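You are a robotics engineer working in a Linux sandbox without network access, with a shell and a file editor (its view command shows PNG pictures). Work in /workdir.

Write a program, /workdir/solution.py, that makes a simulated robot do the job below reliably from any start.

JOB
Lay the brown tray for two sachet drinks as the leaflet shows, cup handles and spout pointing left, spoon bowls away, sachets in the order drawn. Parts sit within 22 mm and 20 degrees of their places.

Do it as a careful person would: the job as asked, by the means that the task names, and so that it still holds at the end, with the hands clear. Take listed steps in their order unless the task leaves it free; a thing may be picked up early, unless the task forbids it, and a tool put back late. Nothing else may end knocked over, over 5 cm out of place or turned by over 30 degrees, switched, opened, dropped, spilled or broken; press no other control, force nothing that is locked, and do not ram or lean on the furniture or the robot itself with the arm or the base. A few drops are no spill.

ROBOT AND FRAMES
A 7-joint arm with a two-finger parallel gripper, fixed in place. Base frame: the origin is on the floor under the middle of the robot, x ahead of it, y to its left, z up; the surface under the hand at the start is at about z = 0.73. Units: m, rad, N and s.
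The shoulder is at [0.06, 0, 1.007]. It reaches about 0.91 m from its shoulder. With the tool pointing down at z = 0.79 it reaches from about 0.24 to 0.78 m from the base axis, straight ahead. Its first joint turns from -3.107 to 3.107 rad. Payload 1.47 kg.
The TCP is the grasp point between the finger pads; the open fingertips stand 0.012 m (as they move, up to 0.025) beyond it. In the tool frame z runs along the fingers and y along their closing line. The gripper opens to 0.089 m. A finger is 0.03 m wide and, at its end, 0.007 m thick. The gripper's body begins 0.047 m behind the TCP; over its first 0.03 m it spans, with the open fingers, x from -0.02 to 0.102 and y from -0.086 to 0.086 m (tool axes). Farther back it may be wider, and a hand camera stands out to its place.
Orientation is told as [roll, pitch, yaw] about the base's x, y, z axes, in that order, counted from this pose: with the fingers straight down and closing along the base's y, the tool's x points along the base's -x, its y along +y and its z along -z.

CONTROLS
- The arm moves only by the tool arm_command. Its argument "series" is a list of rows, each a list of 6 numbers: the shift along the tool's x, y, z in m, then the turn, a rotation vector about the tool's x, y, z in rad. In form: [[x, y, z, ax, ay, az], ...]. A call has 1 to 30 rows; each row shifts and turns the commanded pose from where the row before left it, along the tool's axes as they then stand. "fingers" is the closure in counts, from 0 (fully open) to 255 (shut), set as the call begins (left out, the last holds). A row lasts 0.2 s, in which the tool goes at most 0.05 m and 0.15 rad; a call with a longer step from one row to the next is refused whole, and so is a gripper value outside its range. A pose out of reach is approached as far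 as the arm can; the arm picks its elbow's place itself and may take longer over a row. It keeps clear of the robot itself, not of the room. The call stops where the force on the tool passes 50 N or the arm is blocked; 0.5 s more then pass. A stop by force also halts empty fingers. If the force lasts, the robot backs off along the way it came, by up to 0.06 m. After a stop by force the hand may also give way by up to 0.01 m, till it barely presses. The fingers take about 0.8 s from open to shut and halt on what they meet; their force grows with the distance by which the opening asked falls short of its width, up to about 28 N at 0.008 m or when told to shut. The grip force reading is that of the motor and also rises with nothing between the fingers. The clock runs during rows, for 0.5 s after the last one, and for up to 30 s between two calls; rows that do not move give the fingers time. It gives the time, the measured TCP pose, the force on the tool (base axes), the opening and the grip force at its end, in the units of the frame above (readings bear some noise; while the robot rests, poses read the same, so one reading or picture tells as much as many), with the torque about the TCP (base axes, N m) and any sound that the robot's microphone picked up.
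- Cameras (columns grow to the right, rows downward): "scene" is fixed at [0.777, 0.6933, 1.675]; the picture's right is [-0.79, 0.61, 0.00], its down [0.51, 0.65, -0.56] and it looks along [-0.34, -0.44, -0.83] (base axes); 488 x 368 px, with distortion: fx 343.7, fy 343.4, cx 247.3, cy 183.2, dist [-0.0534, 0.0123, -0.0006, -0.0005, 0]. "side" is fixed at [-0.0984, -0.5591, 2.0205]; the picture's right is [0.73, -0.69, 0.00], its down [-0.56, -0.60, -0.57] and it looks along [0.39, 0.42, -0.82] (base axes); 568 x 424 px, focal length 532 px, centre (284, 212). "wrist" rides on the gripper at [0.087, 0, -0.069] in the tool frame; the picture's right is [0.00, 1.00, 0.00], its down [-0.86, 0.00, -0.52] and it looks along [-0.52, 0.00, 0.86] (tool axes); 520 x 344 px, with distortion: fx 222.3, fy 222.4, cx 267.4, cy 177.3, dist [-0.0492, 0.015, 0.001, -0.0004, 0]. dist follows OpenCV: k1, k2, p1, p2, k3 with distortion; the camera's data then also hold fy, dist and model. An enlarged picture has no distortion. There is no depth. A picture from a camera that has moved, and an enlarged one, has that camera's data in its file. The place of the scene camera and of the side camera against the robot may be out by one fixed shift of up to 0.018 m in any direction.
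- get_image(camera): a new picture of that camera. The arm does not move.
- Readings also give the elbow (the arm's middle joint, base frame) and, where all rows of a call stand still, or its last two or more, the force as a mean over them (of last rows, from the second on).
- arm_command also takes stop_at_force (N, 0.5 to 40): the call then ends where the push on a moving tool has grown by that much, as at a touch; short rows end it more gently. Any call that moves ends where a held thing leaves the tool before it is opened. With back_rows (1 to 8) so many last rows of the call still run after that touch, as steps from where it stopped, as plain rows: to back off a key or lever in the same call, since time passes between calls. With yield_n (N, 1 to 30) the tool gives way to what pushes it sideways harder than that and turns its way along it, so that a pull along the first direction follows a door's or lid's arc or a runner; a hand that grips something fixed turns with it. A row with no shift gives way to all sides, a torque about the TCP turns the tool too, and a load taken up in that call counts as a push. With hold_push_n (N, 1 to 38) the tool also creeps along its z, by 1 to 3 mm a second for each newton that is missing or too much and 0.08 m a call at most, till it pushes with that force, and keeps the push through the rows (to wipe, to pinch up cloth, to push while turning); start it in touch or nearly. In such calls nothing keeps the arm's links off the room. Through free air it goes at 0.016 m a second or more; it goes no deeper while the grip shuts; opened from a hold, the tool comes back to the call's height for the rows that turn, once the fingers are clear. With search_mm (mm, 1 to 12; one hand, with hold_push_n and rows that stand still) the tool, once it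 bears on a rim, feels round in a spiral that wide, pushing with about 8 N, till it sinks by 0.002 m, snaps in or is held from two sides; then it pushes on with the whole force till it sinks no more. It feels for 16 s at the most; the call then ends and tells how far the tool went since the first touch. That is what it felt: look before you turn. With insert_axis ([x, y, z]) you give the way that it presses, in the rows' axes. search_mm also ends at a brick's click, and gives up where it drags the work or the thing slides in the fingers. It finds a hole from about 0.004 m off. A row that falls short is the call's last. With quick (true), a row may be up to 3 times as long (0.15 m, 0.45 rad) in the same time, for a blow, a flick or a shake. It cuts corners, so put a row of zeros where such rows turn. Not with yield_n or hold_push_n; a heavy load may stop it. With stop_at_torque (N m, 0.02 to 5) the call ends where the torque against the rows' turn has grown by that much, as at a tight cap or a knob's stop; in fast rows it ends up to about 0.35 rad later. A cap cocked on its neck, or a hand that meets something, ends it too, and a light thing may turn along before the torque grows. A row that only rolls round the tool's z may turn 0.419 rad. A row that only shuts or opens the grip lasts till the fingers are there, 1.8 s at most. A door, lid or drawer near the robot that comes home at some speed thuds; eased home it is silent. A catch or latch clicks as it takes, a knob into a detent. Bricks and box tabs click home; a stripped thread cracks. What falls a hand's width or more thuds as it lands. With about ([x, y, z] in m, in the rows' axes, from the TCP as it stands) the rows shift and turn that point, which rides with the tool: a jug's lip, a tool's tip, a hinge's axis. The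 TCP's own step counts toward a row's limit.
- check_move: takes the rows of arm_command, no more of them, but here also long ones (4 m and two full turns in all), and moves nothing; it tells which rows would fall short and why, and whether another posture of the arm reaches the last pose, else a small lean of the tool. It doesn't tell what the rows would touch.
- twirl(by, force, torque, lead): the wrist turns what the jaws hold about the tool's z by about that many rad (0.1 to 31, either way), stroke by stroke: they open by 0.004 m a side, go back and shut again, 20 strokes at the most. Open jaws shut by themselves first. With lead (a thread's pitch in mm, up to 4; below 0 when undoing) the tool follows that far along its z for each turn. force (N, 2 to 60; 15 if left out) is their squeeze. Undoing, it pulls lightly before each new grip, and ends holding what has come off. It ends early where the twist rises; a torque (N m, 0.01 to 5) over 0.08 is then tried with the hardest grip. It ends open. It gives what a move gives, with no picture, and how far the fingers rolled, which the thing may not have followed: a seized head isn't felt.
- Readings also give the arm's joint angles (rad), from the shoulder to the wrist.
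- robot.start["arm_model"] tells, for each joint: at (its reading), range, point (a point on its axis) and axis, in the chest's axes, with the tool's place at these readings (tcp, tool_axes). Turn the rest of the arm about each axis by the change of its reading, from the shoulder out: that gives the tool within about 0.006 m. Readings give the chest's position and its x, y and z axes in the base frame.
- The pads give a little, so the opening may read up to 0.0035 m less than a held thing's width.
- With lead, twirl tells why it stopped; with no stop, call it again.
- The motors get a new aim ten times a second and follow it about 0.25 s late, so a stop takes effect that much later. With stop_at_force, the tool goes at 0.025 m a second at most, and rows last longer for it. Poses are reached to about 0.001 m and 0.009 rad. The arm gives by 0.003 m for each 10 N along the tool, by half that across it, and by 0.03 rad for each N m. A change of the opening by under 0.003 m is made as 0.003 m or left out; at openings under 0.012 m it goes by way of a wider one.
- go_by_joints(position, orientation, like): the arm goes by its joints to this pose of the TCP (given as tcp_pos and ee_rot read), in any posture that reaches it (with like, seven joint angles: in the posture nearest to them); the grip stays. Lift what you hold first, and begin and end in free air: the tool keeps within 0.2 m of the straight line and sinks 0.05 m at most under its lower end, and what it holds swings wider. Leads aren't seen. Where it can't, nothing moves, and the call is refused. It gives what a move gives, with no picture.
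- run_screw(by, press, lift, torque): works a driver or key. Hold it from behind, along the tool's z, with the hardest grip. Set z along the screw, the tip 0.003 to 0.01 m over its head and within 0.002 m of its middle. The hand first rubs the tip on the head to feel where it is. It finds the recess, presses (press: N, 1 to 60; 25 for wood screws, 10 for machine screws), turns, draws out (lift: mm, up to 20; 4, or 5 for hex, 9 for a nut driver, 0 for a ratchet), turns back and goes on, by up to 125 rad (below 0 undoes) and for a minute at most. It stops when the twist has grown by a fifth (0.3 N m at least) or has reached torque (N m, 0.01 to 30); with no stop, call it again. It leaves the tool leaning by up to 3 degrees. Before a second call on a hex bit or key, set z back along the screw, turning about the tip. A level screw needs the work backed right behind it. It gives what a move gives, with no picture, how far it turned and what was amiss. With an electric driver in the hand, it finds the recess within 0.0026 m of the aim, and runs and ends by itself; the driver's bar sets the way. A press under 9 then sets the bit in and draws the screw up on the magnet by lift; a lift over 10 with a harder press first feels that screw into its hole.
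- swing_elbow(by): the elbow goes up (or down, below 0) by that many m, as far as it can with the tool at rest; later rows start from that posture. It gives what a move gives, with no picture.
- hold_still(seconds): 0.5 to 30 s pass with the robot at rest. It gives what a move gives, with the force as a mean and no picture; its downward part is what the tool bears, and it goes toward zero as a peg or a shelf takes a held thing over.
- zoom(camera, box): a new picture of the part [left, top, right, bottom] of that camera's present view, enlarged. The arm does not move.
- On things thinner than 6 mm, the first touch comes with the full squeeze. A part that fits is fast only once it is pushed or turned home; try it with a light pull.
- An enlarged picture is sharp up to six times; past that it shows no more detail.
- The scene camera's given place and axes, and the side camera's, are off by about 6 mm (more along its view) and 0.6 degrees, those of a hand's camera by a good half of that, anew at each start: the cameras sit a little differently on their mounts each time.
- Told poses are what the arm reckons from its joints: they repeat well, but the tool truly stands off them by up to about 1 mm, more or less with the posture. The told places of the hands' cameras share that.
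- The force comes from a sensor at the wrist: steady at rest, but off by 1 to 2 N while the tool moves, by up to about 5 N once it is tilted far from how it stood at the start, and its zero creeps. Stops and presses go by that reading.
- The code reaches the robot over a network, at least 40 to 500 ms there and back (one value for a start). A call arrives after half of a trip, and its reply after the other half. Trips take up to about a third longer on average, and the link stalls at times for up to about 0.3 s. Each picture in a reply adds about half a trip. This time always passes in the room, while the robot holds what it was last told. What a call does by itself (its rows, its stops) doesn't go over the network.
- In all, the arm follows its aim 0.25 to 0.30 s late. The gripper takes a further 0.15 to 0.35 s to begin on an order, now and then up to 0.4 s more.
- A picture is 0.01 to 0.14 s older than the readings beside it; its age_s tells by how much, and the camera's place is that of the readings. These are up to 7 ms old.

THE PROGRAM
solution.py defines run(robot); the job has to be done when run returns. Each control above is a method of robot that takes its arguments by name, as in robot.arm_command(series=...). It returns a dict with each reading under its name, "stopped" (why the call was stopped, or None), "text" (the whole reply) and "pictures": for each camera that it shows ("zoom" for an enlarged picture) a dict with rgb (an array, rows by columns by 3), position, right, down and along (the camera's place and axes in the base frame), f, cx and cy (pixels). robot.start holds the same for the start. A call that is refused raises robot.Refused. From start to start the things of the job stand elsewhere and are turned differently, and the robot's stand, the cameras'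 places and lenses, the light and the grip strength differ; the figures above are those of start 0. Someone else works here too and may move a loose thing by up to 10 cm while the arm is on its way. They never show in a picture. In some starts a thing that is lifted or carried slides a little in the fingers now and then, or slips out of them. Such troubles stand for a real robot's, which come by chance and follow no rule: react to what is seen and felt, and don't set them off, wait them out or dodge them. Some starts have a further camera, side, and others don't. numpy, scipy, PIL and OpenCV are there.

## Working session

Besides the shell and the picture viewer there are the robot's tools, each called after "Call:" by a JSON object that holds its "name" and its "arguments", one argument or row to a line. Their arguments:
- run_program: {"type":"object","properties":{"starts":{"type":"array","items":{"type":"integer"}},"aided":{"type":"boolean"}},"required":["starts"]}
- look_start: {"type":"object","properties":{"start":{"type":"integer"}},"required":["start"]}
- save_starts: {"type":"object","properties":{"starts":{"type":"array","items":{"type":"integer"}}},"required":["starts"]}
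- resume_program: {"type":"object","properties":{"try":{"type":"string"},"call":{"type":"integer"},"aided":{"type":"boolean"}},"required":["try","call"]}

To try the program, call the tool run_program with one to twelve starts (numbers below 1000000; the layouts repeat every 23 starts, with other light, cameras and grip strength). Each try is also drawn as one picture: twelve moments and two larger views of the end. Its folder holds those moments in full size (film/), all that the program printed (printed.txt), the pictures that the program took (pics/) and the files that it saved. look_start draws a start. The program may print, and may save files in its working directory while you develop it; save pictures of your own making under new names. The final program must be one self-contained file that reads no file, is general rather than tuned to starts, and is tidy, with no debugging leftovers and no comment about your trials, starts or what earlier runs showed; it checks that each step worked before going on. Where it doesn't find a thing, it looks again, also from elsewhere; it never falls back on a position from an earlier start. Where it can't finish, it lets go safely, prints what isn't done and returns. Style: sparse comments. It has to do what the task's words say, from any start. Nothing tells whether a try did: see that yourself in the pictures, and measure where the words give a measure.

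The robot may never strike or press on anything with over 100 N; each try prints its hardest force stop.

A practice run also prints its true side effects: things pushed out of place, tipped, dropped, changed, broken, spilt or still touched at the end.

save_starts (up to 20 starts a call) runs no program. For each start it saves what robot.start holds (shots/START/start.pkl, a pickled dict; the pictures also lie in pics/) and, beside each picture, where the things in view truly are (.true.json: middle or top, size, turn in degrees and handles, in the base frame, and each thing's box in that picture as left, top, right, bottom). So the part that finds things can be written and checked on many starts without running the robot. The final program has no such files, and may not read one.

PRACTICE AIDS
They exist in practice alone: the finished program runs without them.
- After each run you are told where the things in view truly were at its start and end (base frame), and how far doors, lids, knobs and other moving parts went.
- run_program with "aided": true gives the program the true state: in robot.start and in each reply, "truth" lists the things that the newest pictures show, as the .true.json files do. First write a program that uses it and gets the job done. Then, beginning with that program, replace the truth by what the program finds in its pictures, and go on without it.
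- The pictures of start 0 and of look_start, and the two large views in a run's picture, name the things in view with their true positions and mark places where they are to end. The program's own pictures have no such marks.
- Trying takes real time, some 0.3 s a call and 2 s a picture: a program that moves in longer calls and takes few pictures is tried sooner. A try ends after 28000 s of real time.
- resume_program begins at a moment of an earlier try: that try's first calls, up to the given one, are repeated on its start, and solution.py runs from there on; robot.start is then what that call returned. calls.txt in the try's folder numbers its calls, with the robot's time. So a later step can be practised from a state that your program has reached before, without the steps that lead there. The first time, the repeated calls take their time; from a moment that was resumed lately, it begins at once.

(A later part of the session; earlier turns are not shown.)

```bash
cd /workdir && cat mk.sh && diff -r src src_v7 && wc -l src/*.py && cat src/h_job.py
```

```text
cd /workdir
cat src/a_base.py src/b_shapes.py src/c_looks.py src/c_kinds.py src/d_arm.py src/e_eyes.py src/f_plan.py src/g_scene.py src/h_job.py > solution.py
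if [ "$1" = dev ]; then cat truthlib.py devhooks.py >> solution.py; fi
python3 -m py_compile solution.py; wc -l solution.py
  117 src/a_base.py
  159 src/b_shapes.py
  150 src/c_kinds.py
   44 src/c_looks.py
  118 src/d_arm.py
  120 src/e_eyes.py
   91 src/f_plan.py
  222 src/g_scene.py
  220 src/h_job.py
 1241 total


# The job

@dataclass(eq=False)
class Step:
    """A part belongs at `spot` (mm ahead, to the left and up) from its base, turned by `yaw` against the tray."""
    stage: int
    name: str
    part: Thing
    base: Thing
    spot: tuple
    yaw: float = 0.0
    tries: int = 0
    troubles: int = 0
    failures: list = field(default_factory=list)


class Job:
    def __init__(self, robot):
        self.robot, self.arm = robot, Arm(robot)
        self.scene = Scene(robot, self.arm)
        self.steps, self.spots = [], []

    def list_steps(self):
        """The leaflet's second and third steps. A spoon that is easy to lay goes to the tight place by the rim."""
        scene = self.scene
        (tray,), (rack,), (pot,), (bowl,) = map(scene.all, (TRAY, RACK, POT, BOWL))
        saucers, cups = scene.all(SAUCER), scene.all(CUP)
        spoons = sorted(scene.all(SPOON), key=lambda spoon: -spoon.R[2, 2])
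        sachets = [scene.all(SACHETS[flavour])[0] for flavour in scene.read_leaflet()]
        return [Step(2, 'right spoon', spoons[0], tray, (14, -176, 15)),
                Step(2, 'left spoon', spoons[1], tray, (14, 34, 15)),
                Step(2, 'left saucer', saucers[0], tray, (-58, 137, 5)),
                Step(2, 'right saucer', saucers[1], tray, (-58, -73, 5)),
                Step(2, 'sugar bowl', bowl, tray, (95, -172, 5)),
                Step(2, 'pot', pot, tray, (88, -45, 5), PI / 2),
                Step(2, 'rack', rack, tray, (86, 143, 5)),
                Step(3, 'left cup', cups[0], saucers[0], (0, 0, 5), PI / 2),
                Step(3, 'right cup', cups[1], saucers[1], (0, 0, 5), PI / 2),
                Step(3, 'sugar lid', scene.all(BOWL_LID)[0], bowl, (0, 0, 49)),
                Step(3, 'pot lid', scene.all(POT_LID)[0], pot, (0, 0, 86)),
                *(Step(3, sachet.kind.name, sachet, rack, (0, 32 - 32 * i, 4)) for i, sachet in enumerate(sachets))]

    def goal(self, step):
        facing = self.scene.all(TRAY)[0].yaw
        if step.base.kind is RACK:
            facing += wrap(step.base.yaw - facing, PI)
        return Thing(step.part.kind, step.base.p + rz(facing) @ step.spot / 1000, rz(facing + step.yaw))

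    def stopovers(self, part):
        """Where a part can be put for a better grip: back in the beaker or holder, or on the roomiest bare spot."""
        kind, others = part.kind, [t for t in self.scene.things if t is not part and t.kind is not TRAY]
        (beaker,), (holder,) = map(self.scene.all, (BEAKER, HOLDER))
        if kind in FALLEN:
            for slot in holder.world([(0, y, 0.004) for y in (-0.032, 0.032, 0)]):
                if all(norm(t.p - slot) > 0.015 for t in [*others, part] if t is not holder):
                    yield Thing(kind, slot, holder.R)
        if kind is SPOON and part.R[2, 2] < 0:
            for roll, yaw in itertools.product((0, PI), (PI, PI / 2, -PI / 2)):
                R = rz(yaw) @ turn(-1.3 * Y) @ turn(roll * X)
                yield Thing(kind, beaker.p + R[:, 0] * [0.12, 0.12, 0.195], R, fallen=True)
        spot = max(self.spots, key=lambda p: min(0.15, *(norm((t.p - p)[:2]) for t in others)) - 0.05 * norm(part.p - p))
        for yaw, (height, attitude) in itertools.product((PI / 2, -PI / 2, 0, PI), kind.lies):
            R = rz(azimuth(spot) + PI + yaw) @ attitude
            yield Thing(kind, spot + height * UP - R @ kind.middle * [1, 1, 0], R, fallen=True)

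    def route(self, step, failed):
        """A plan to the part's place, or else to a stopover from where it can go on; and where that plan ends."""
        part, goal, things = step.part, self.goal(step), self.scene.things
        if plan := make_plan(self.arm, part, goal, things, failed):
            return plan, goal
        onward = [goal]
        for stop in self.stopovers(part) if part.fallen or step.troubles > 2 else ():
            there = [stop if t is part else t for t in things]
            if part.kind is SPOON or any(make_plan(self.arm, stop, target, there, []) for target in onward):
                if plan := make_plan(self.arm, part, stop, things, failed):
                    return plan, stop
                onward += [stop] * (not stop.fallen)
        raise Trouble('no way to move it')

    def sits(self, step):
        part, goal = step.part, self.goal(step)
        slack, rise, tilt = (0.005, 0.003, 0.07) if part.kind in LIDS else (0.014, 0.008, 0.25)
        slack += 0.005 * bool(self.scene.riders(part))
        level = part.p[2] - goal.p[2] < rise and part.R[2, 2] > np.cos(tilt)
        return part.score > 0 and level and part.near(goal, slack, 0.24)

    def take(self, part, plan, check):
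        arm, grip = self.arm, plan.grip
        arm.grip(grip.opening)
        arm.travel(plan.posture, self.scene.things)
        arm.feel(plan.approach[2:], [plan.R] * 3, step=0.004)
        if norm(arm.p - plan.approach[-1]) > 0.004:
            trouble = 'the fingers met something'
        elif check and not self.scene.still_there(part):
            trouble = 'it has been moved'
        elif not grip.holds(arm.grip(0)) or arm.width > grip.width + 0.006:
            trouble = 'the grip missed'
            arm.grip(grip.opening)
        else:
            return
        arm.back_up(step=0.01)
        raise Trouble(trouble)

    def bring(self, part, plan, goal):
        """Carries the held part over and sets it down by touch; where its way is barred, it is put back."""
        arm, taken = self.arm, len(self.arm.trail)
        (points, axes), (lower, lower_axes) = plan.carry, plan.lower
        legs = np.array_split(np.arange(1, len(points)), 4 if part.kind is SAUCER else 1)
        if (arm.move([plan.pull, points[0]], [plan.R, axes[0]], step=0.015)
                and all(plan.grip.holds(arm.width) and arm.move(points[leg], axes[leg]) for leg in legs)
                and arm.feel([lower[0] + (0.012 + part.kind.sag) * UP], lower_axes[:1])):
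            arm.feel(lower, lower_axes, force=18 if part.kind in (SAUCER, CUP) else 7, step=0.003)
        arrived = norm(arm.p - lower[-1]) < 0.015
        if arm.width < EMPTY or not (arrived or plan.grip.holds(arm.width)):
            self.lost(part, plan)
        if not arrived:
            arm.back_up(min(taken + 2, len(arm.trail)), step=0.02)
            arm.back_up(taken, step=0.004, stop_at_force=7)
            arm.grip(plan.grip.opening)
            arm.back_up(step=0.01)
            raise Trouble('its way was barred')
        arm.grip(plan.grip.release)
        arm.move([plan.leave + arm.p - lower[-1]], step=0.008)
        arm.rise()
        part.p, part.R, part.score, part.fallen = goal.p, goal.R, 0.0, goal.fallen

    def lost(self, part, plan):
        """Notes where a part has slipped; if it still hangs by an edge, it is let down there."""
        arm, grip = self.arm, plan.grip
        carried = arm.R @ grip.R.T
        part.p, part.score, part.fallen = np.r_[(arm.p - carried @ grip.p)[:2], TABLE], 0.0, True
        hanging = arm.width > EMPTY
        if hanging:
            arm.feel([np.r_[arm.p[:2], plan.approach[-1, 2] + 0.01]], force=7)
        arm.grip(grip.opening)
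        if hanging:
            arm.feel([arm.p + carried @ grip.back])
        arm.rise()
        raise Trouble('it slipped in the fingers')

    def set_aside(self, part):
        self.scene.inspect(part)
        for stop in self.stopovers(part):
            if plan := make_plan(self.arm, part, stop, self.scene.things, []):
                self.take(part, plan, check=False)
                self.bring(part, plan, stop)
                return self.scene.inspect(part)
        raise Trouble(f'the {part.kind.name} is in its way')

    def lay(self, step):
        scene, part = self.scene, step.part
        scene.inspect(step.base)
        if self.waits(step):
            return
        if part.kind is SPOON:
            for neighbour in scene.all(BEAKER) + scene.all(SPOON):
                if neighbour is not part and norm((neighbour.p - part.p)[:2]) < 0.07:
                    scene.inspect(neighbour)
        scene.inspect(part)
        if self.sits(step):
            return
        for rider in [other.part for other in self.steps if other.base is part]:
            if part.covers(rider.p) or self.goal(step).covers(rider.p):
                return self.set_aside(rider)
        failed = [grip for p, grip in step.failures if norm(p - part.p) < 0.004]
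        plan, goal = self.route(step, failed)
        step.failures.append((part.p, plan.grip))
        self.take(part, plan, check=not failed)
        self.bring(part, plan, goal)
        scene.inspect(part)

    def undone(self):
        return [step for step in self.steps if not self.sits(step)]

    def waits(self, step):
        return any(other.part is step.base for other in self.undone())

    def next_step(self):
        """Stage by stage; within a stage, a part that will not go now gets further turns after the others."""
        ready = [step for step in self.undone() if step.tries < 12 and not self.waits(step)]
        return min(ready, key=lambda step: (step.stage, step.troubles // 3), default=None)

    def prepare(self):
        for shift in (0, 0.1, -0.1):
            try:
                self.scene.survey(shift)
                self.steps = self.list_steps()
                self.spots = [t.p + 0.005 * UP * (t.kind is TRAY) for t in self.scene.things if t.kind in (TRAY, SAUCER, CUP)]
                return
            except Trouble as trouble:
                print(f'Survey: {trouble}')
        raise Trouble('nothing is laid')

    def finish(self):
        """Works through the steps, then looks at everything once more and mends what is amiss."""
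        while self.next_step():
            while step := self.next_step():
                step.tries += 1
                try:
                    self.lay(step)
                except Trouble as trouble:
                    step.troubles += 1
                    print(f'{step.name}: {trouble}')
            for thing in self.scene.all(TRAY) + [step.part for step in self.steps if self.sits(step)]:
                with suppress(Trouble):
                    self.scene.inspect(thing)
        if self.undone():
            raise Trouble('not laid: ' + ', '.join(step.name for step in self.undone()))


def run(robot):
    job = Job(robot)
    try:
        job.prepare()
        job.finish()
        print('The tray is laid.')
    except Trouble as trouble:
        print(f'Not finished: {trouble}')
```

```bash
cd /workdir && cat src/a_base.py src/c_kinds.py src/d_arm.py
```

```text
"""Lays the drinks tray for two as the leaflet shows it, finding every part with the wrist camera."""
import itertools
from contextlib import suppress
from dataclasses import dataclass, field, replace

import cv2
import numpy as np
from scipy.optimize import least_squares
from scipy.spatial.transform import Rotation

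PI = np.pi
X, Y, UP = np.eye(3)
TABLE = 0.73
TRAY_FLOOR = TABLE + 0.005
HOVER = TABLE + 0.14
OPEN, EMPTY = 0.0888, 0.002
TOOL_DOWN = np.diag([-1.0, 1.0, -1.0])


class Trouble(Exception):
    """A step did not work; the part is looked for and tried again."""


def turn(v):
    return Rotation.from_rotvec(v).as_matrix()


def rotvec(R):
    return Rotation.from_matrix(R).as_rotvec()


def rz(a):
    return turn(np.multiply.outer(a, UP))


def norm(v):
    return np.linalg.norm(v, axis=-1)


def unit(v):
    return v / norm(v)[..., None]


def heading(a):
    return np.stack([np.cos(a), np.sin(a), np.zeros_like(a)], axis=-1)


def azimuth(v):
    return np.arctan2(v[1], v[0])


def wrap(a, period=2 * PI):
    return (a + period / 2) % period - period / 2


def around(n):
    return np.arange(n) * 2 * PI / n


def tip(angle, towards):
    """The turn that leans a downward direction by `angle` to a heading."""
    return turn(-np.multiply.outer(angle, heading(towards + PI / 2)))


def tool(camera_side, tilt=0.0, towards=0.0):
    """Tool axes: the camera at heading `camera_side`, the fingers leaning by `tilt` to heading `towards`."""
    return tip(tilt, towards) @ rz(camera_side + PI) @ TOOL_DOWN


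def tip_reach(width):
    """How far the fingertips stand beyond the TCP at this opening."""
    return np.sqrt(0.055 ** 2 - (width / 2 - 0.009) ** 2) - 0.030


class Kinematics:
    def __init__(self, start):
        model, chest = start['arm_model'], np.array(start['chest position'])
        self.at = np.array(model['at'])
        self.point, self.axis = np.array(model['point']) + chest, unit(np.array(model['axis']))
        self.tcp = np.array(model['tcp']) + chest
        self.axes = Rotation.from_matrix(np.array(model['tool_axes']).T).as_matrix()
        self.cross = np.cross(np.eye(3), self.axis[:, None, :])
        self.shoulder = self.point[1]

    def forward(self, q):
        """For many postures: TCP, tool axes, and a point on and the direction of each joint's axis."""
        d = (q - self.at)[..., None, None]
        steps = np.eye(3) + np.sin(d) * self.cross + (1 - np.cos(d)) * (self.cross @ self.cross)
        R, t = np.tile(np.eye(3), (len(q), 1, 1)), 0.0
        points, axes = np.empty((2, len(q), 7, 3))
        for i in range(7):
            points[:, i], axes[:, i] = R @ self.point[i] + t, R @ self.axis[i]
            R = R @ steps[:, i]
            t = points[:, i] - R @ self.point[i]
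        return R @ self.tcp + t, R @ self.axes, points, axes

    def inverse(self, p, R):
        """Postures for many poses, and which poses are well within reach.

        The elbow stays up, and swings aside only where the last joint would come too near its stop.
        """
        low, high = [-2.4, -1.0, -1.0, 0.5, -2.9, 0.12, -99], [2.4, 1.9, 1.0, 3.0, 2.9, 2.9, 99]
        wrist = p - 0.25 * R[:, :, 2] - self.shoulder
        q = np.tile([0, 0.2, 0, 1.8, 0, 1.2, 0], (len(p), 1))
        q[:, 0] = np.arctan2(wrist[:, 1], wrist[:, 0])
        x = np.einsum('nij,ni->nj', self.forward(q)[1], R[:, :, 0])
        q[:, 6] = np.arctan2(x[:, 1], x[:, 0])
        for free, rounds in (([0, 1, 3, 4, 5, 6], 20), ([0, 1, 2, 3, 4, 5], 10)):
            for _ in range(rounds):
                p_now, R_now, points, axes = self.forward(q)
                miss = np.hstack([p - p_now, 0.3 * rotvec(R @ R_now.transpose(0, 2, 1))])
                J = np.concatenate([np.cross(axes, p_now[:, None] - points), 0.3 * axes], axis=2)[:, free]
                step = np.linalg.solve(J @ J.transpose(0, 2, 1) + 2e-4 * np.eye(6), J @ miss[..., None])[..., 0]
                q[:, free] += step / np.maximum(1, np.abs(step).max(axis=1, keepdims=True) / 0.35)
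                q = np.clip(q, low, high)
            q[:, 6] = np.clip(wrap(q[:, 6]), -2.95, 2.95)
        return q, norm(miss) < 5e-4


# The things of the job. A thing's frame sits in the middle of its foot, a spoon's in the middle of its bowl.

@dataclass(eq=False)
class Kind:
    """`turns` counts the headings that look alike. `seats` tells how high it stands on or in other kinds, `sag` how low
    it may come to hang in the fingers, `rests` in about which attitudes it may end after a fall, and `lies` how high and
    how it lies on flat ground."""
    name: str
    turns: int
    solids: list
    edges: list
    patches: list
    grips: list = ()
    yaws: tuple = (0,)
    seats: dict = field(default_factory=dict)
    sag: float = 0.0
    gaps: tuple = (0.0035, 0.0018, 0.001)
    rests: tuple = ((0, 0, 0),)
    lies: tuple = ((0, np.eye(3)),)

    def __post_init__(self):
        self.edges, self.patches = np.float32(np.vstack(self.edges)), np.float32(np.vstack(self.patches))
        self.extent = max(norm(np.abs(s.middle) + s.half) for s in self.solids)
        self.middle = self.edges[:, :3].mean(axis=0)
        self.radius = norm(self.edges[:, :3] - self.middle).mean()
        if self.grips:
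            self.seats[TRAY] = TRAY_FLOOR - TABLE


@dataclass(eq=False)
class Thing:
    kind: Kind
    p: np.ndarray
    R: np.ndarray
    score: float = 0.0
    fallen: bool = False

    @property
    def yaw(self):
        return azimuth(self.R[:, 0])

    def world(self, points):
        return np.asarray(points) @ self.R.T + self.p

    def local(self, points):
        return (points - self.p) @ self.R

    def offset(self, other):
        """How far it would have to move, and to turn about the vertical, to stand like another."""
        return norm(other.p - self.p), wrap(other.yaw - self.yaw, 2 * PI / self.kind.turns) * (self.kind.turns != ROUND)

    def near(self, other, distance, angle):
        shift, twist = self.offset(other)
        return shift < distance and abs(twist) < angle

    def covers(self, points):
        """Whether points lie over or under the first solid."""
        solid = self.kind.solids[0]
        flat = (points - self.p) @ rz(self.yaw) * [1, 1, 0]
        return solid.distance(flat + solid.middle[2] * UP) < 0


ROUND = 24
HALF_TURN = around(24)[:12]
SPOON_HANDLE, LEAFLET_LEAN = 0.145, 0.47
KNOB_GRIPS = pinches(range(0, 180, 15), 0.036, 0.015, 0.0135)

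CHINA, PAPER = ((0.15, 0.16, -0.06), (0.9, 0.13, 0.08)), ((0.2, 0.28, -0.08), (0.9, 0.13, 0.08))
STEEL, BLACK = ((-0.5, 0.34, -0.13), (1.1, 0.17, 0.1)), ((-1.25, 0.34, -0.11), (0.7, 0.2, 0.12))
BLUE, DEEP_BLUE = ((-0.35, 0.78, -0.48), (0.6, 0.33, 0.3)), ((-1.5, 0.75, -0.35), (0.8, 0.33, 0.35))
WOOD, BROWN = ((-0.2, -0.08, 0.08), (1.0, 0.16, 0.09)), ((-0.8, 0.12, 0.1), (0.7, 0.3, 0.22))
GLOOM = ((-2.4, 0.1, 0.0), (1.1, 0.6, 0.4))
FLAVOURS = {'orange': ((-0.6, -0.7, 0.5), (1.2, 0.6, 0.3)), 'lemon': ((-0.2, -1.1, 0.08), (1.2, 0.75, 0.2)),
            'berry': ((-1.2, 0.8, 0.42), (1.2, 0.55, 0.35))}
INKS = {'orange': (0, -3, 4), 'lemon': (0, -3, 0), 'berry': (0, 2, 5)}
PALER, GREYER, BLUER, DARKER = (6, 14, -14), (0, 7, -12), (0, 4, -4), (-5, 0, 0)

TRAY = Kind(
    'tray', 2, [block(146, 226, (-9, -6)), block((-146, -137), 225, (0, 20)), block((137, 146), 225, (0, 20)),
                block(145, (-226, -217), (0, 20)), block(145, (217, 226), (0, 20))],
    [oblong(142.5, 222.5, 18, 16, (-1.5, 0, 10))], [patches(1000 * oblong(134, 214, 10, 4, DARKER)[:, :3], BROWN)],
    yaws=np.linspace(-0.35, 0.35, 13), gaps=(0.007, 0.0045))
LEAFLET = Kind(
    'leaflet', 1, [block((0, 195), 211, (0, 4)), block((0, 40), 211, (0, 298), lean=LEAFLET_LEAN),
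                   block((70, 195), 211, (0, 130)), block((125, 165), 211, (0, 255))],
    [edges(np.linspace((0, -200, 0), (0, 200, 0), 20), -X, PALER), sides((5, 210, 10), (65, 210, 128), 10, Y, (4, 6, 0))],
    [patches([(25, y, 50) for y in (-206, -194, -4, 194, 206)] + [(2, y, 4) for y in (-150, -50, 50, 150)], PAPER)],
    yaws=np.linspace(-0.42, 0.42, 15), gaps=(0.007, 0.004, 0.002))
BEAKER = Kind(
    'spoon beaker', ROUND, [drum(42, 0, 100)], [ring(37, 100, (-6, 0, 0)), ring(41.5, 100, (5, 15, 25), signed=False)],
    [patches(circle(17, 85), GLOOM), patches(circle(39.5, 100), WOOD)])
HOLDER = Kind(
    'sachet holder', 2, [block(37, 50, (0, 32))], [oblong(37, 50, 32, 8, (-3, 5, 0), drop=32)],
    [patches([(x, y, 32) for x in (-34, 34) for y in (-45, -16, 16, 45)] + [(0, -45, 32), (0, 45, 32)], BLACK)],
    yaws=HALF_TURN)
SPOON = Kind(
    'spoon', 1, [drum(15, -7, 1), block(27, 7, (-6, 1)), block((-146, -27), 6, (-5, 6))],
    [edges(circle(1, 0, 30) @ [[29.5, 0, -1.6], [0, 19, 0], [0, 0, 0]], circle(1, 0, 30) * [19, 29.5, 0], GREYER),
     sides((-34, 4, 3), (-43, 3.5, 5), 2, Y, (3, 6, 10), signed=False),
     sides((-52, 3.3, 6), (-130, 7.6, 0), 9, Y, (3, 6, 10), signed=False)],
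    [patches(circle(12, 0), STEEL)], spoon_grips(), around(60),
    rests=(-0.1 * Y, -0.65 * Y), lies=((0.01, turn(-0.055 * Y)), (0.003, turn(PI * X))))
SAUCER = Kind(
    'saucer', ROUND, [drum(73, 0, 18)], [ring(73.6, 17.5, PALER, 48)], [patches(circle(62, 14, 12), CHINA)],
    saucer_grips(), sag=0.05)
CUP = Kind(
    'cup', 1, [drum(47, 0, 60), block((45, 75), 8, (14, 56))],
    [ring(47, 60, PALER), ring(42, 60, (-8, -14, 14), 16), sides((53, 7.5, 55), (70, 7.5, 51), 5, Y, (4, 10, -10))],
    [patches(circle(44.5, 60), CHINA), patches([(56, 0, 56), (62, 0, 56), (68, 0, 54)], CHINA)],
    pinches(range(60, 301, 20), 0.032, 0.007, 0.036, radius=0.0425, tilts=(0, 12, 22)), seats={SAUCER: 0.005}, sag=0.03)
POT = Kind(
    'pot', 1, [drum(35, 0, 92), block((-72, -33), 5, (18, 86)), block((33, 66), 6, (40, 89))],
    [ring(32.5, 92, GREYER), ring(30, 92, DARKER, 16), sides((-44, 5, 80), (-67, 5, 78), 6, Y, (-2, 6, -8)),
     sides((46, 4, 68), (61, 4, 84), 2, Y, GREYER)],
    [patches(circle(22, 92), STEEL), patches([(-45, 0, 82), (-55, 0, 82), (-66, 0, 80), (-70, 0, 74)], BLACK)],
    pinches(range(45, 136, 15), OPEN, 0.069, 0.062) + pinches(range(45, 136, 15), OPEN, 0.069, 0.073, cost=0.5))
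POT_LID = Kind(
    'pot lid', ROUND, [drum(8, 11, 27), drum(34, 0, 10)], [ring(34, 7.3, GREYER), ring(7.5, 27, DARKER, 10)],
    [patches(circle(24, 9), STEEL), patches(circle(3, 27, 3), BLACK)], KNOB_GRIPS, seats={POT: 0.086})
BOWL = Kind(
    'sugar bowl', ROUND, [drum(29, 0, 55)], [ring(29, 55, (0, 3, -6)), ring(25, 55, (-3, 0, 3))],
    [patches(circle(27, 55), BLUE), patches(circle(13, 55), DEEP_BLUE)],
    pinches(range(0, 180, 15), 0.076, 0.058, 0.026) + pinches(range(0, 180, 15), 0.07, 0.058, 0.039, cost=0.6))
BOWL_LID = Kind(
    'sugar lid', ROUND, [drum(8, 11, 27), drum(29, 0, 10)], [ring(29.1, 7.3, BLUER, 48)],
    [patches(circle(20, 9), BLUE), patches(circle(11, 10, 5), BLUE)], KNOB_GRIPS, seats={BOWL: 0.049})
LIDS = POT_LID, BOWL_LID
RACK = Kind(
    'rack', 2, [block(37, 46, (0, 32))],
    [oblong(36.7, 46, 32, 4, (4, 15, 25), signed=False)]
    + [oblong(33.7, 7.1, 32, 4, DARKER) + np.r_[0, y, np.zeros(9)] for y in (-0.032, 0, 0.032)],
    [patches([(x, y, 32) for x in (-24, -8, 8, 24) for y in (-16, 16)], WOOD)],
    pinches([0], OPEN, 0.074, 0.014) + pinches([90], 0.057, 0.052, 0.023, cost=2.5), HALF_TURN)
SACHETS = {flavour: Kind(
    f'{flavour} sachet', 2, [block(33, 4.5, (0, 82))],
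    [sides((29, 0, 42), (29, 0, 73), 8, X, ink), edges(np.linspace((-26, 0, 75.5), (26, 0, 75.5), 10), UP, ink)],
    [patches([(x, 0, z) for x in (-26, 26) for z in (45, 55, 65)] + [(-12, 0, 71), (12, 0, 71)], FLAVOURS[flavour])],
    sachet_grips(), HALF_TURN, {HOLDER: 0.004, RACK: 0.004}, lies=((0.005, rz(PI / 2) @ turn(PI / 2 * X)),))
    for flavour, ink in INKS.items()}
# Out of its slot, a sachet shows its whole print and the white label near its top.
FALLEN = {kind: replace(
    kind, edges=[panel(29, 5, 77, 12, INKS[flavour]), panel(24, 44.5, 58.5, 4, np.negative(INKS[flavour]))],
    patches=[patches([(x, 0, z) for x in (-21, 21) for z in (11, 21, 31, 39, 64, 71)], FLAVOURS[flavour])],
    rests=(1.57 * X, 1.1 * X, 0.5 * X)) for flavour, kind in SACHETS.items()}


def ground(point, things):
    return TRAY_FLOOR if any(t.kind is TRAY and t.covers(point) for t in things) else TABLE


# Motion

class Arm:
    def __init__(self, robot):
        self.robot, self.model = robot, Kinematics(robot.start)
        self.read(robot.start)
        self.trail = [(self.p, self.R)]

    def read(self, reply):
        self.p, self.q = np.array(reply['tcp_pos']), np.array(reply['joint angles'])
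        self.R = Rotation.from_euler('xyz', reply['ee_rot']).as_matrix() @ TOOL_DOWN
        self.width = reply['width']
        return not reply.get('stopped')

    def move(self, points, axes=None, step=0.035, **options):
        """Goes straight from point to point; tells whether the tool got there."""
        way = list(zip(points, [self.R] * len(points) if axes is None else axes))
        rows, marks, p, R = [], [], self.p, self.R
        for leg, (p_next, R_next) in enumerate(way):
            spin = rotvec(R.T @ R_next)
            n = int(max(norm(p_next - p) / step, norm(spin) / 0.13)) + 1
            rows += [np.r_[(p_next - p) @ R @ turn(spin * i / n), spin] / n for i in range(n)]
            marks += [(p + (p_next - p) * (i + 0.5) / n, leg) for i in range(n)]
            p, R = p_next, R_next
        calls = np.array_split(np.array(rows), (len(rows) + 29) // 30)
        arrived = all(self.read(self.robot.arm_command(series=series.tolist(), **options)) for series in calls)
        self.trail += way if arrived else way[:min(marks, key=lambda mark: norm(mark[0] - self.p))[1]]
        return arrived

    def back_up(self, keep=1, **options):
        """Goes back the way it came, to the last of the first `keep` poses since it travelled."""
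        self.move(*zip(*self.trail[keep - 1:][::-1]), **options)
        del self.trail[keep:]

    def rise(self):
        self.move([self.p + max(0.05, HOVER - self.p[2]) * UP], step=0.015)

    def feel(self, points, axes=None, force=5, step=0.005):
        """Goes slowly and stops at a touch."""
        return self.move(points, axes, step, stop_at_force=force)

    def grip(self, width):
        counts = int(np.interp(width, [0, 0.0192, 0.044, OPEN], [255, 200, 128, 0]))
        self.read(self.robot.arm_command(series=[[0] * 6] * 2, fingers=counts))
        return self.width

    def swing(self, q, splits=2):
        """Goes by the joints; a swing that is refused is tried in halves."""
        (p,), (R,), _, _ = self.model.forward(q[None])
        angles = Rotation.from_matrix(R @ TOOL_DOWN).as_euler('xyz')
        try:
            return self.read(self.robot.go_by_joints(position=p.tolist(), orientation=angles.tolist(), like=q.tolist()))
        except self.robot.Refused:
            return splits > 0 and all(self.swing(stop, splits - 1) for stop in ((self.q + q) / 2, q))

    def room(self, q, balls, things, held=None):
        """The clearance of the hand and the forearm in many postures."""
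        p, R, joints, _ = self.model.forward(q)
        forearm = np.linspace(joints[:, 3], joints[:, 5], 6, axis=1)
        forearm = np.concatenate([forearm, np.full((len(q), 6, 1), 0.07)], axis=2)
        return clearance(np.concatenate([posed(balls, p, R), forearm], axis=1), things, held)

    def rate(self, paths, R, balls, things, held=None):
        """For many short paths: a cost that grows as reach and room get tight, and the first postures.

        A part is approached by touch, so there a path that may graze something is a last resort.
        """
        n, k = paths.shape[:2]
        ends = self.model.inverse(paths[:, [0, -1]].reshape(-1, 3), np.repeat(R, 2, axis=0))
        q, reached = ends[0].reshape(n, 2, 7), ends[1].reshape(n, 2).all(axis=1)
        good = np.nonzero(reached & (np.abs(q[:, 0] - q[:, 1]).max(axis=1) < 1.2) & (q[..., 1].min(axis=1) > -0.6))[0]
        balls = np.broadcast_to(balls, (n, *balls.shape[-2:]))[good]
        gap = self.room(q[good, 1], balls, things, held)
        for i in range(k - 1):
            gap = np.minimum(gap, clearance(posed(balls, paths[good, i], R[good]), things, held))
        cost, tightness = np.full(n, np.inf), 3 * np.maximum(0, 1 - gap / 0.008) ** 2 + 9 * (gap < 0)
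        cost[good] = np.where(gap > (-0.004 if held else 0), tightness, np.inf) - 10 * gap
        return cost + 0.1 * np.abs(q[:, 0, 6]) + 0.2 * np.abs(q[:, 0, 4]), q[:, 0]

    def travel(self, q, things):
        """Swings the empty hand to a posture, drawing the arm in on the way where that keeps it clear."""
        balls = hand(self.width)
        wanted = min(0.025, self.room(np.array([self.q, q]), balls, things).min() - 0.003)
        for tuck, stops in itertools.product((0, 0.15, 0.3, 0.5, 0.8), ([(self.q + q) / 2], [self.q, q])):
            stops = [np.r_[s[0], max(s[1] - tuck, min(s[1], -0.4)), s[2:]] for s in stops] if tuck else []
            way = np.linspace([self.q, *stops], [*stops, q], 25).reshape(-1, 7)
            if self.room(way, balls, things).min() > wanted:
                break
        else:
            raise Trouble('no free way for the hand')
        if not all(self.swing(stop) for stop in [*stops, q]):
            raise Trouble('the arm was stopped on its way')
        self.trail = [(self.p, self.R)]

    def carry_way(self, start, R_start, end, R_end, balls, things):
        """A low and free way for a held part that turns it about the vertical; None if there is none."""
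        change = Rotation.from_matrix(R_end @ R_start.T).as_quat()
        twist = wrap(2 * np.arctan2(change[2], change[3]))
        rest = rotvec(R_start.T @ rz(-twist) @ R_end)
        share = np.linspace(0, 1, 21)
        flat = np.array([start, end]) * [1, 1, 0]
        middle = flat.mean(axis=0)
        vias = [[middle]] + [[[x, y, 0] for y in ys] for ys in (middle[1:2], flat[:1, 1], flat[:, 1]) for x in (0.52, 0.45, 0.38)]
        spins = (twist, twist - np.copysign(2 * PI, twist))
        for rise in np.arange(0.04, 0.21, 0.02):
            for via, spin in itertools.product(vias, spins):
                corners = np.vstack([flat[0], via, flat[1]]) + (max(start[2], end[2]) + rise) * UP
                run = np.r_[0, np.cumsum(norm(np.diff(corners, axis=0)) + 1e-4)]
                points = np.column_stack([np.interp(share * run[-1], run, c) for c in corners.T])
                axes = rz(share * spin) @ R_start @ turn(np.outer(share, rest))
                if clearance(posed(balls, points, axes), things).min() < 0.014:
                    continue
                q, reached = self.model.inverse(points, axes)
                if reached.all() and np.abs(np.diff(q, axis=0)).max() < 0.6 and self.room(q, balls, things).min() > 0.01:
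                    return points, axes
        return None
```

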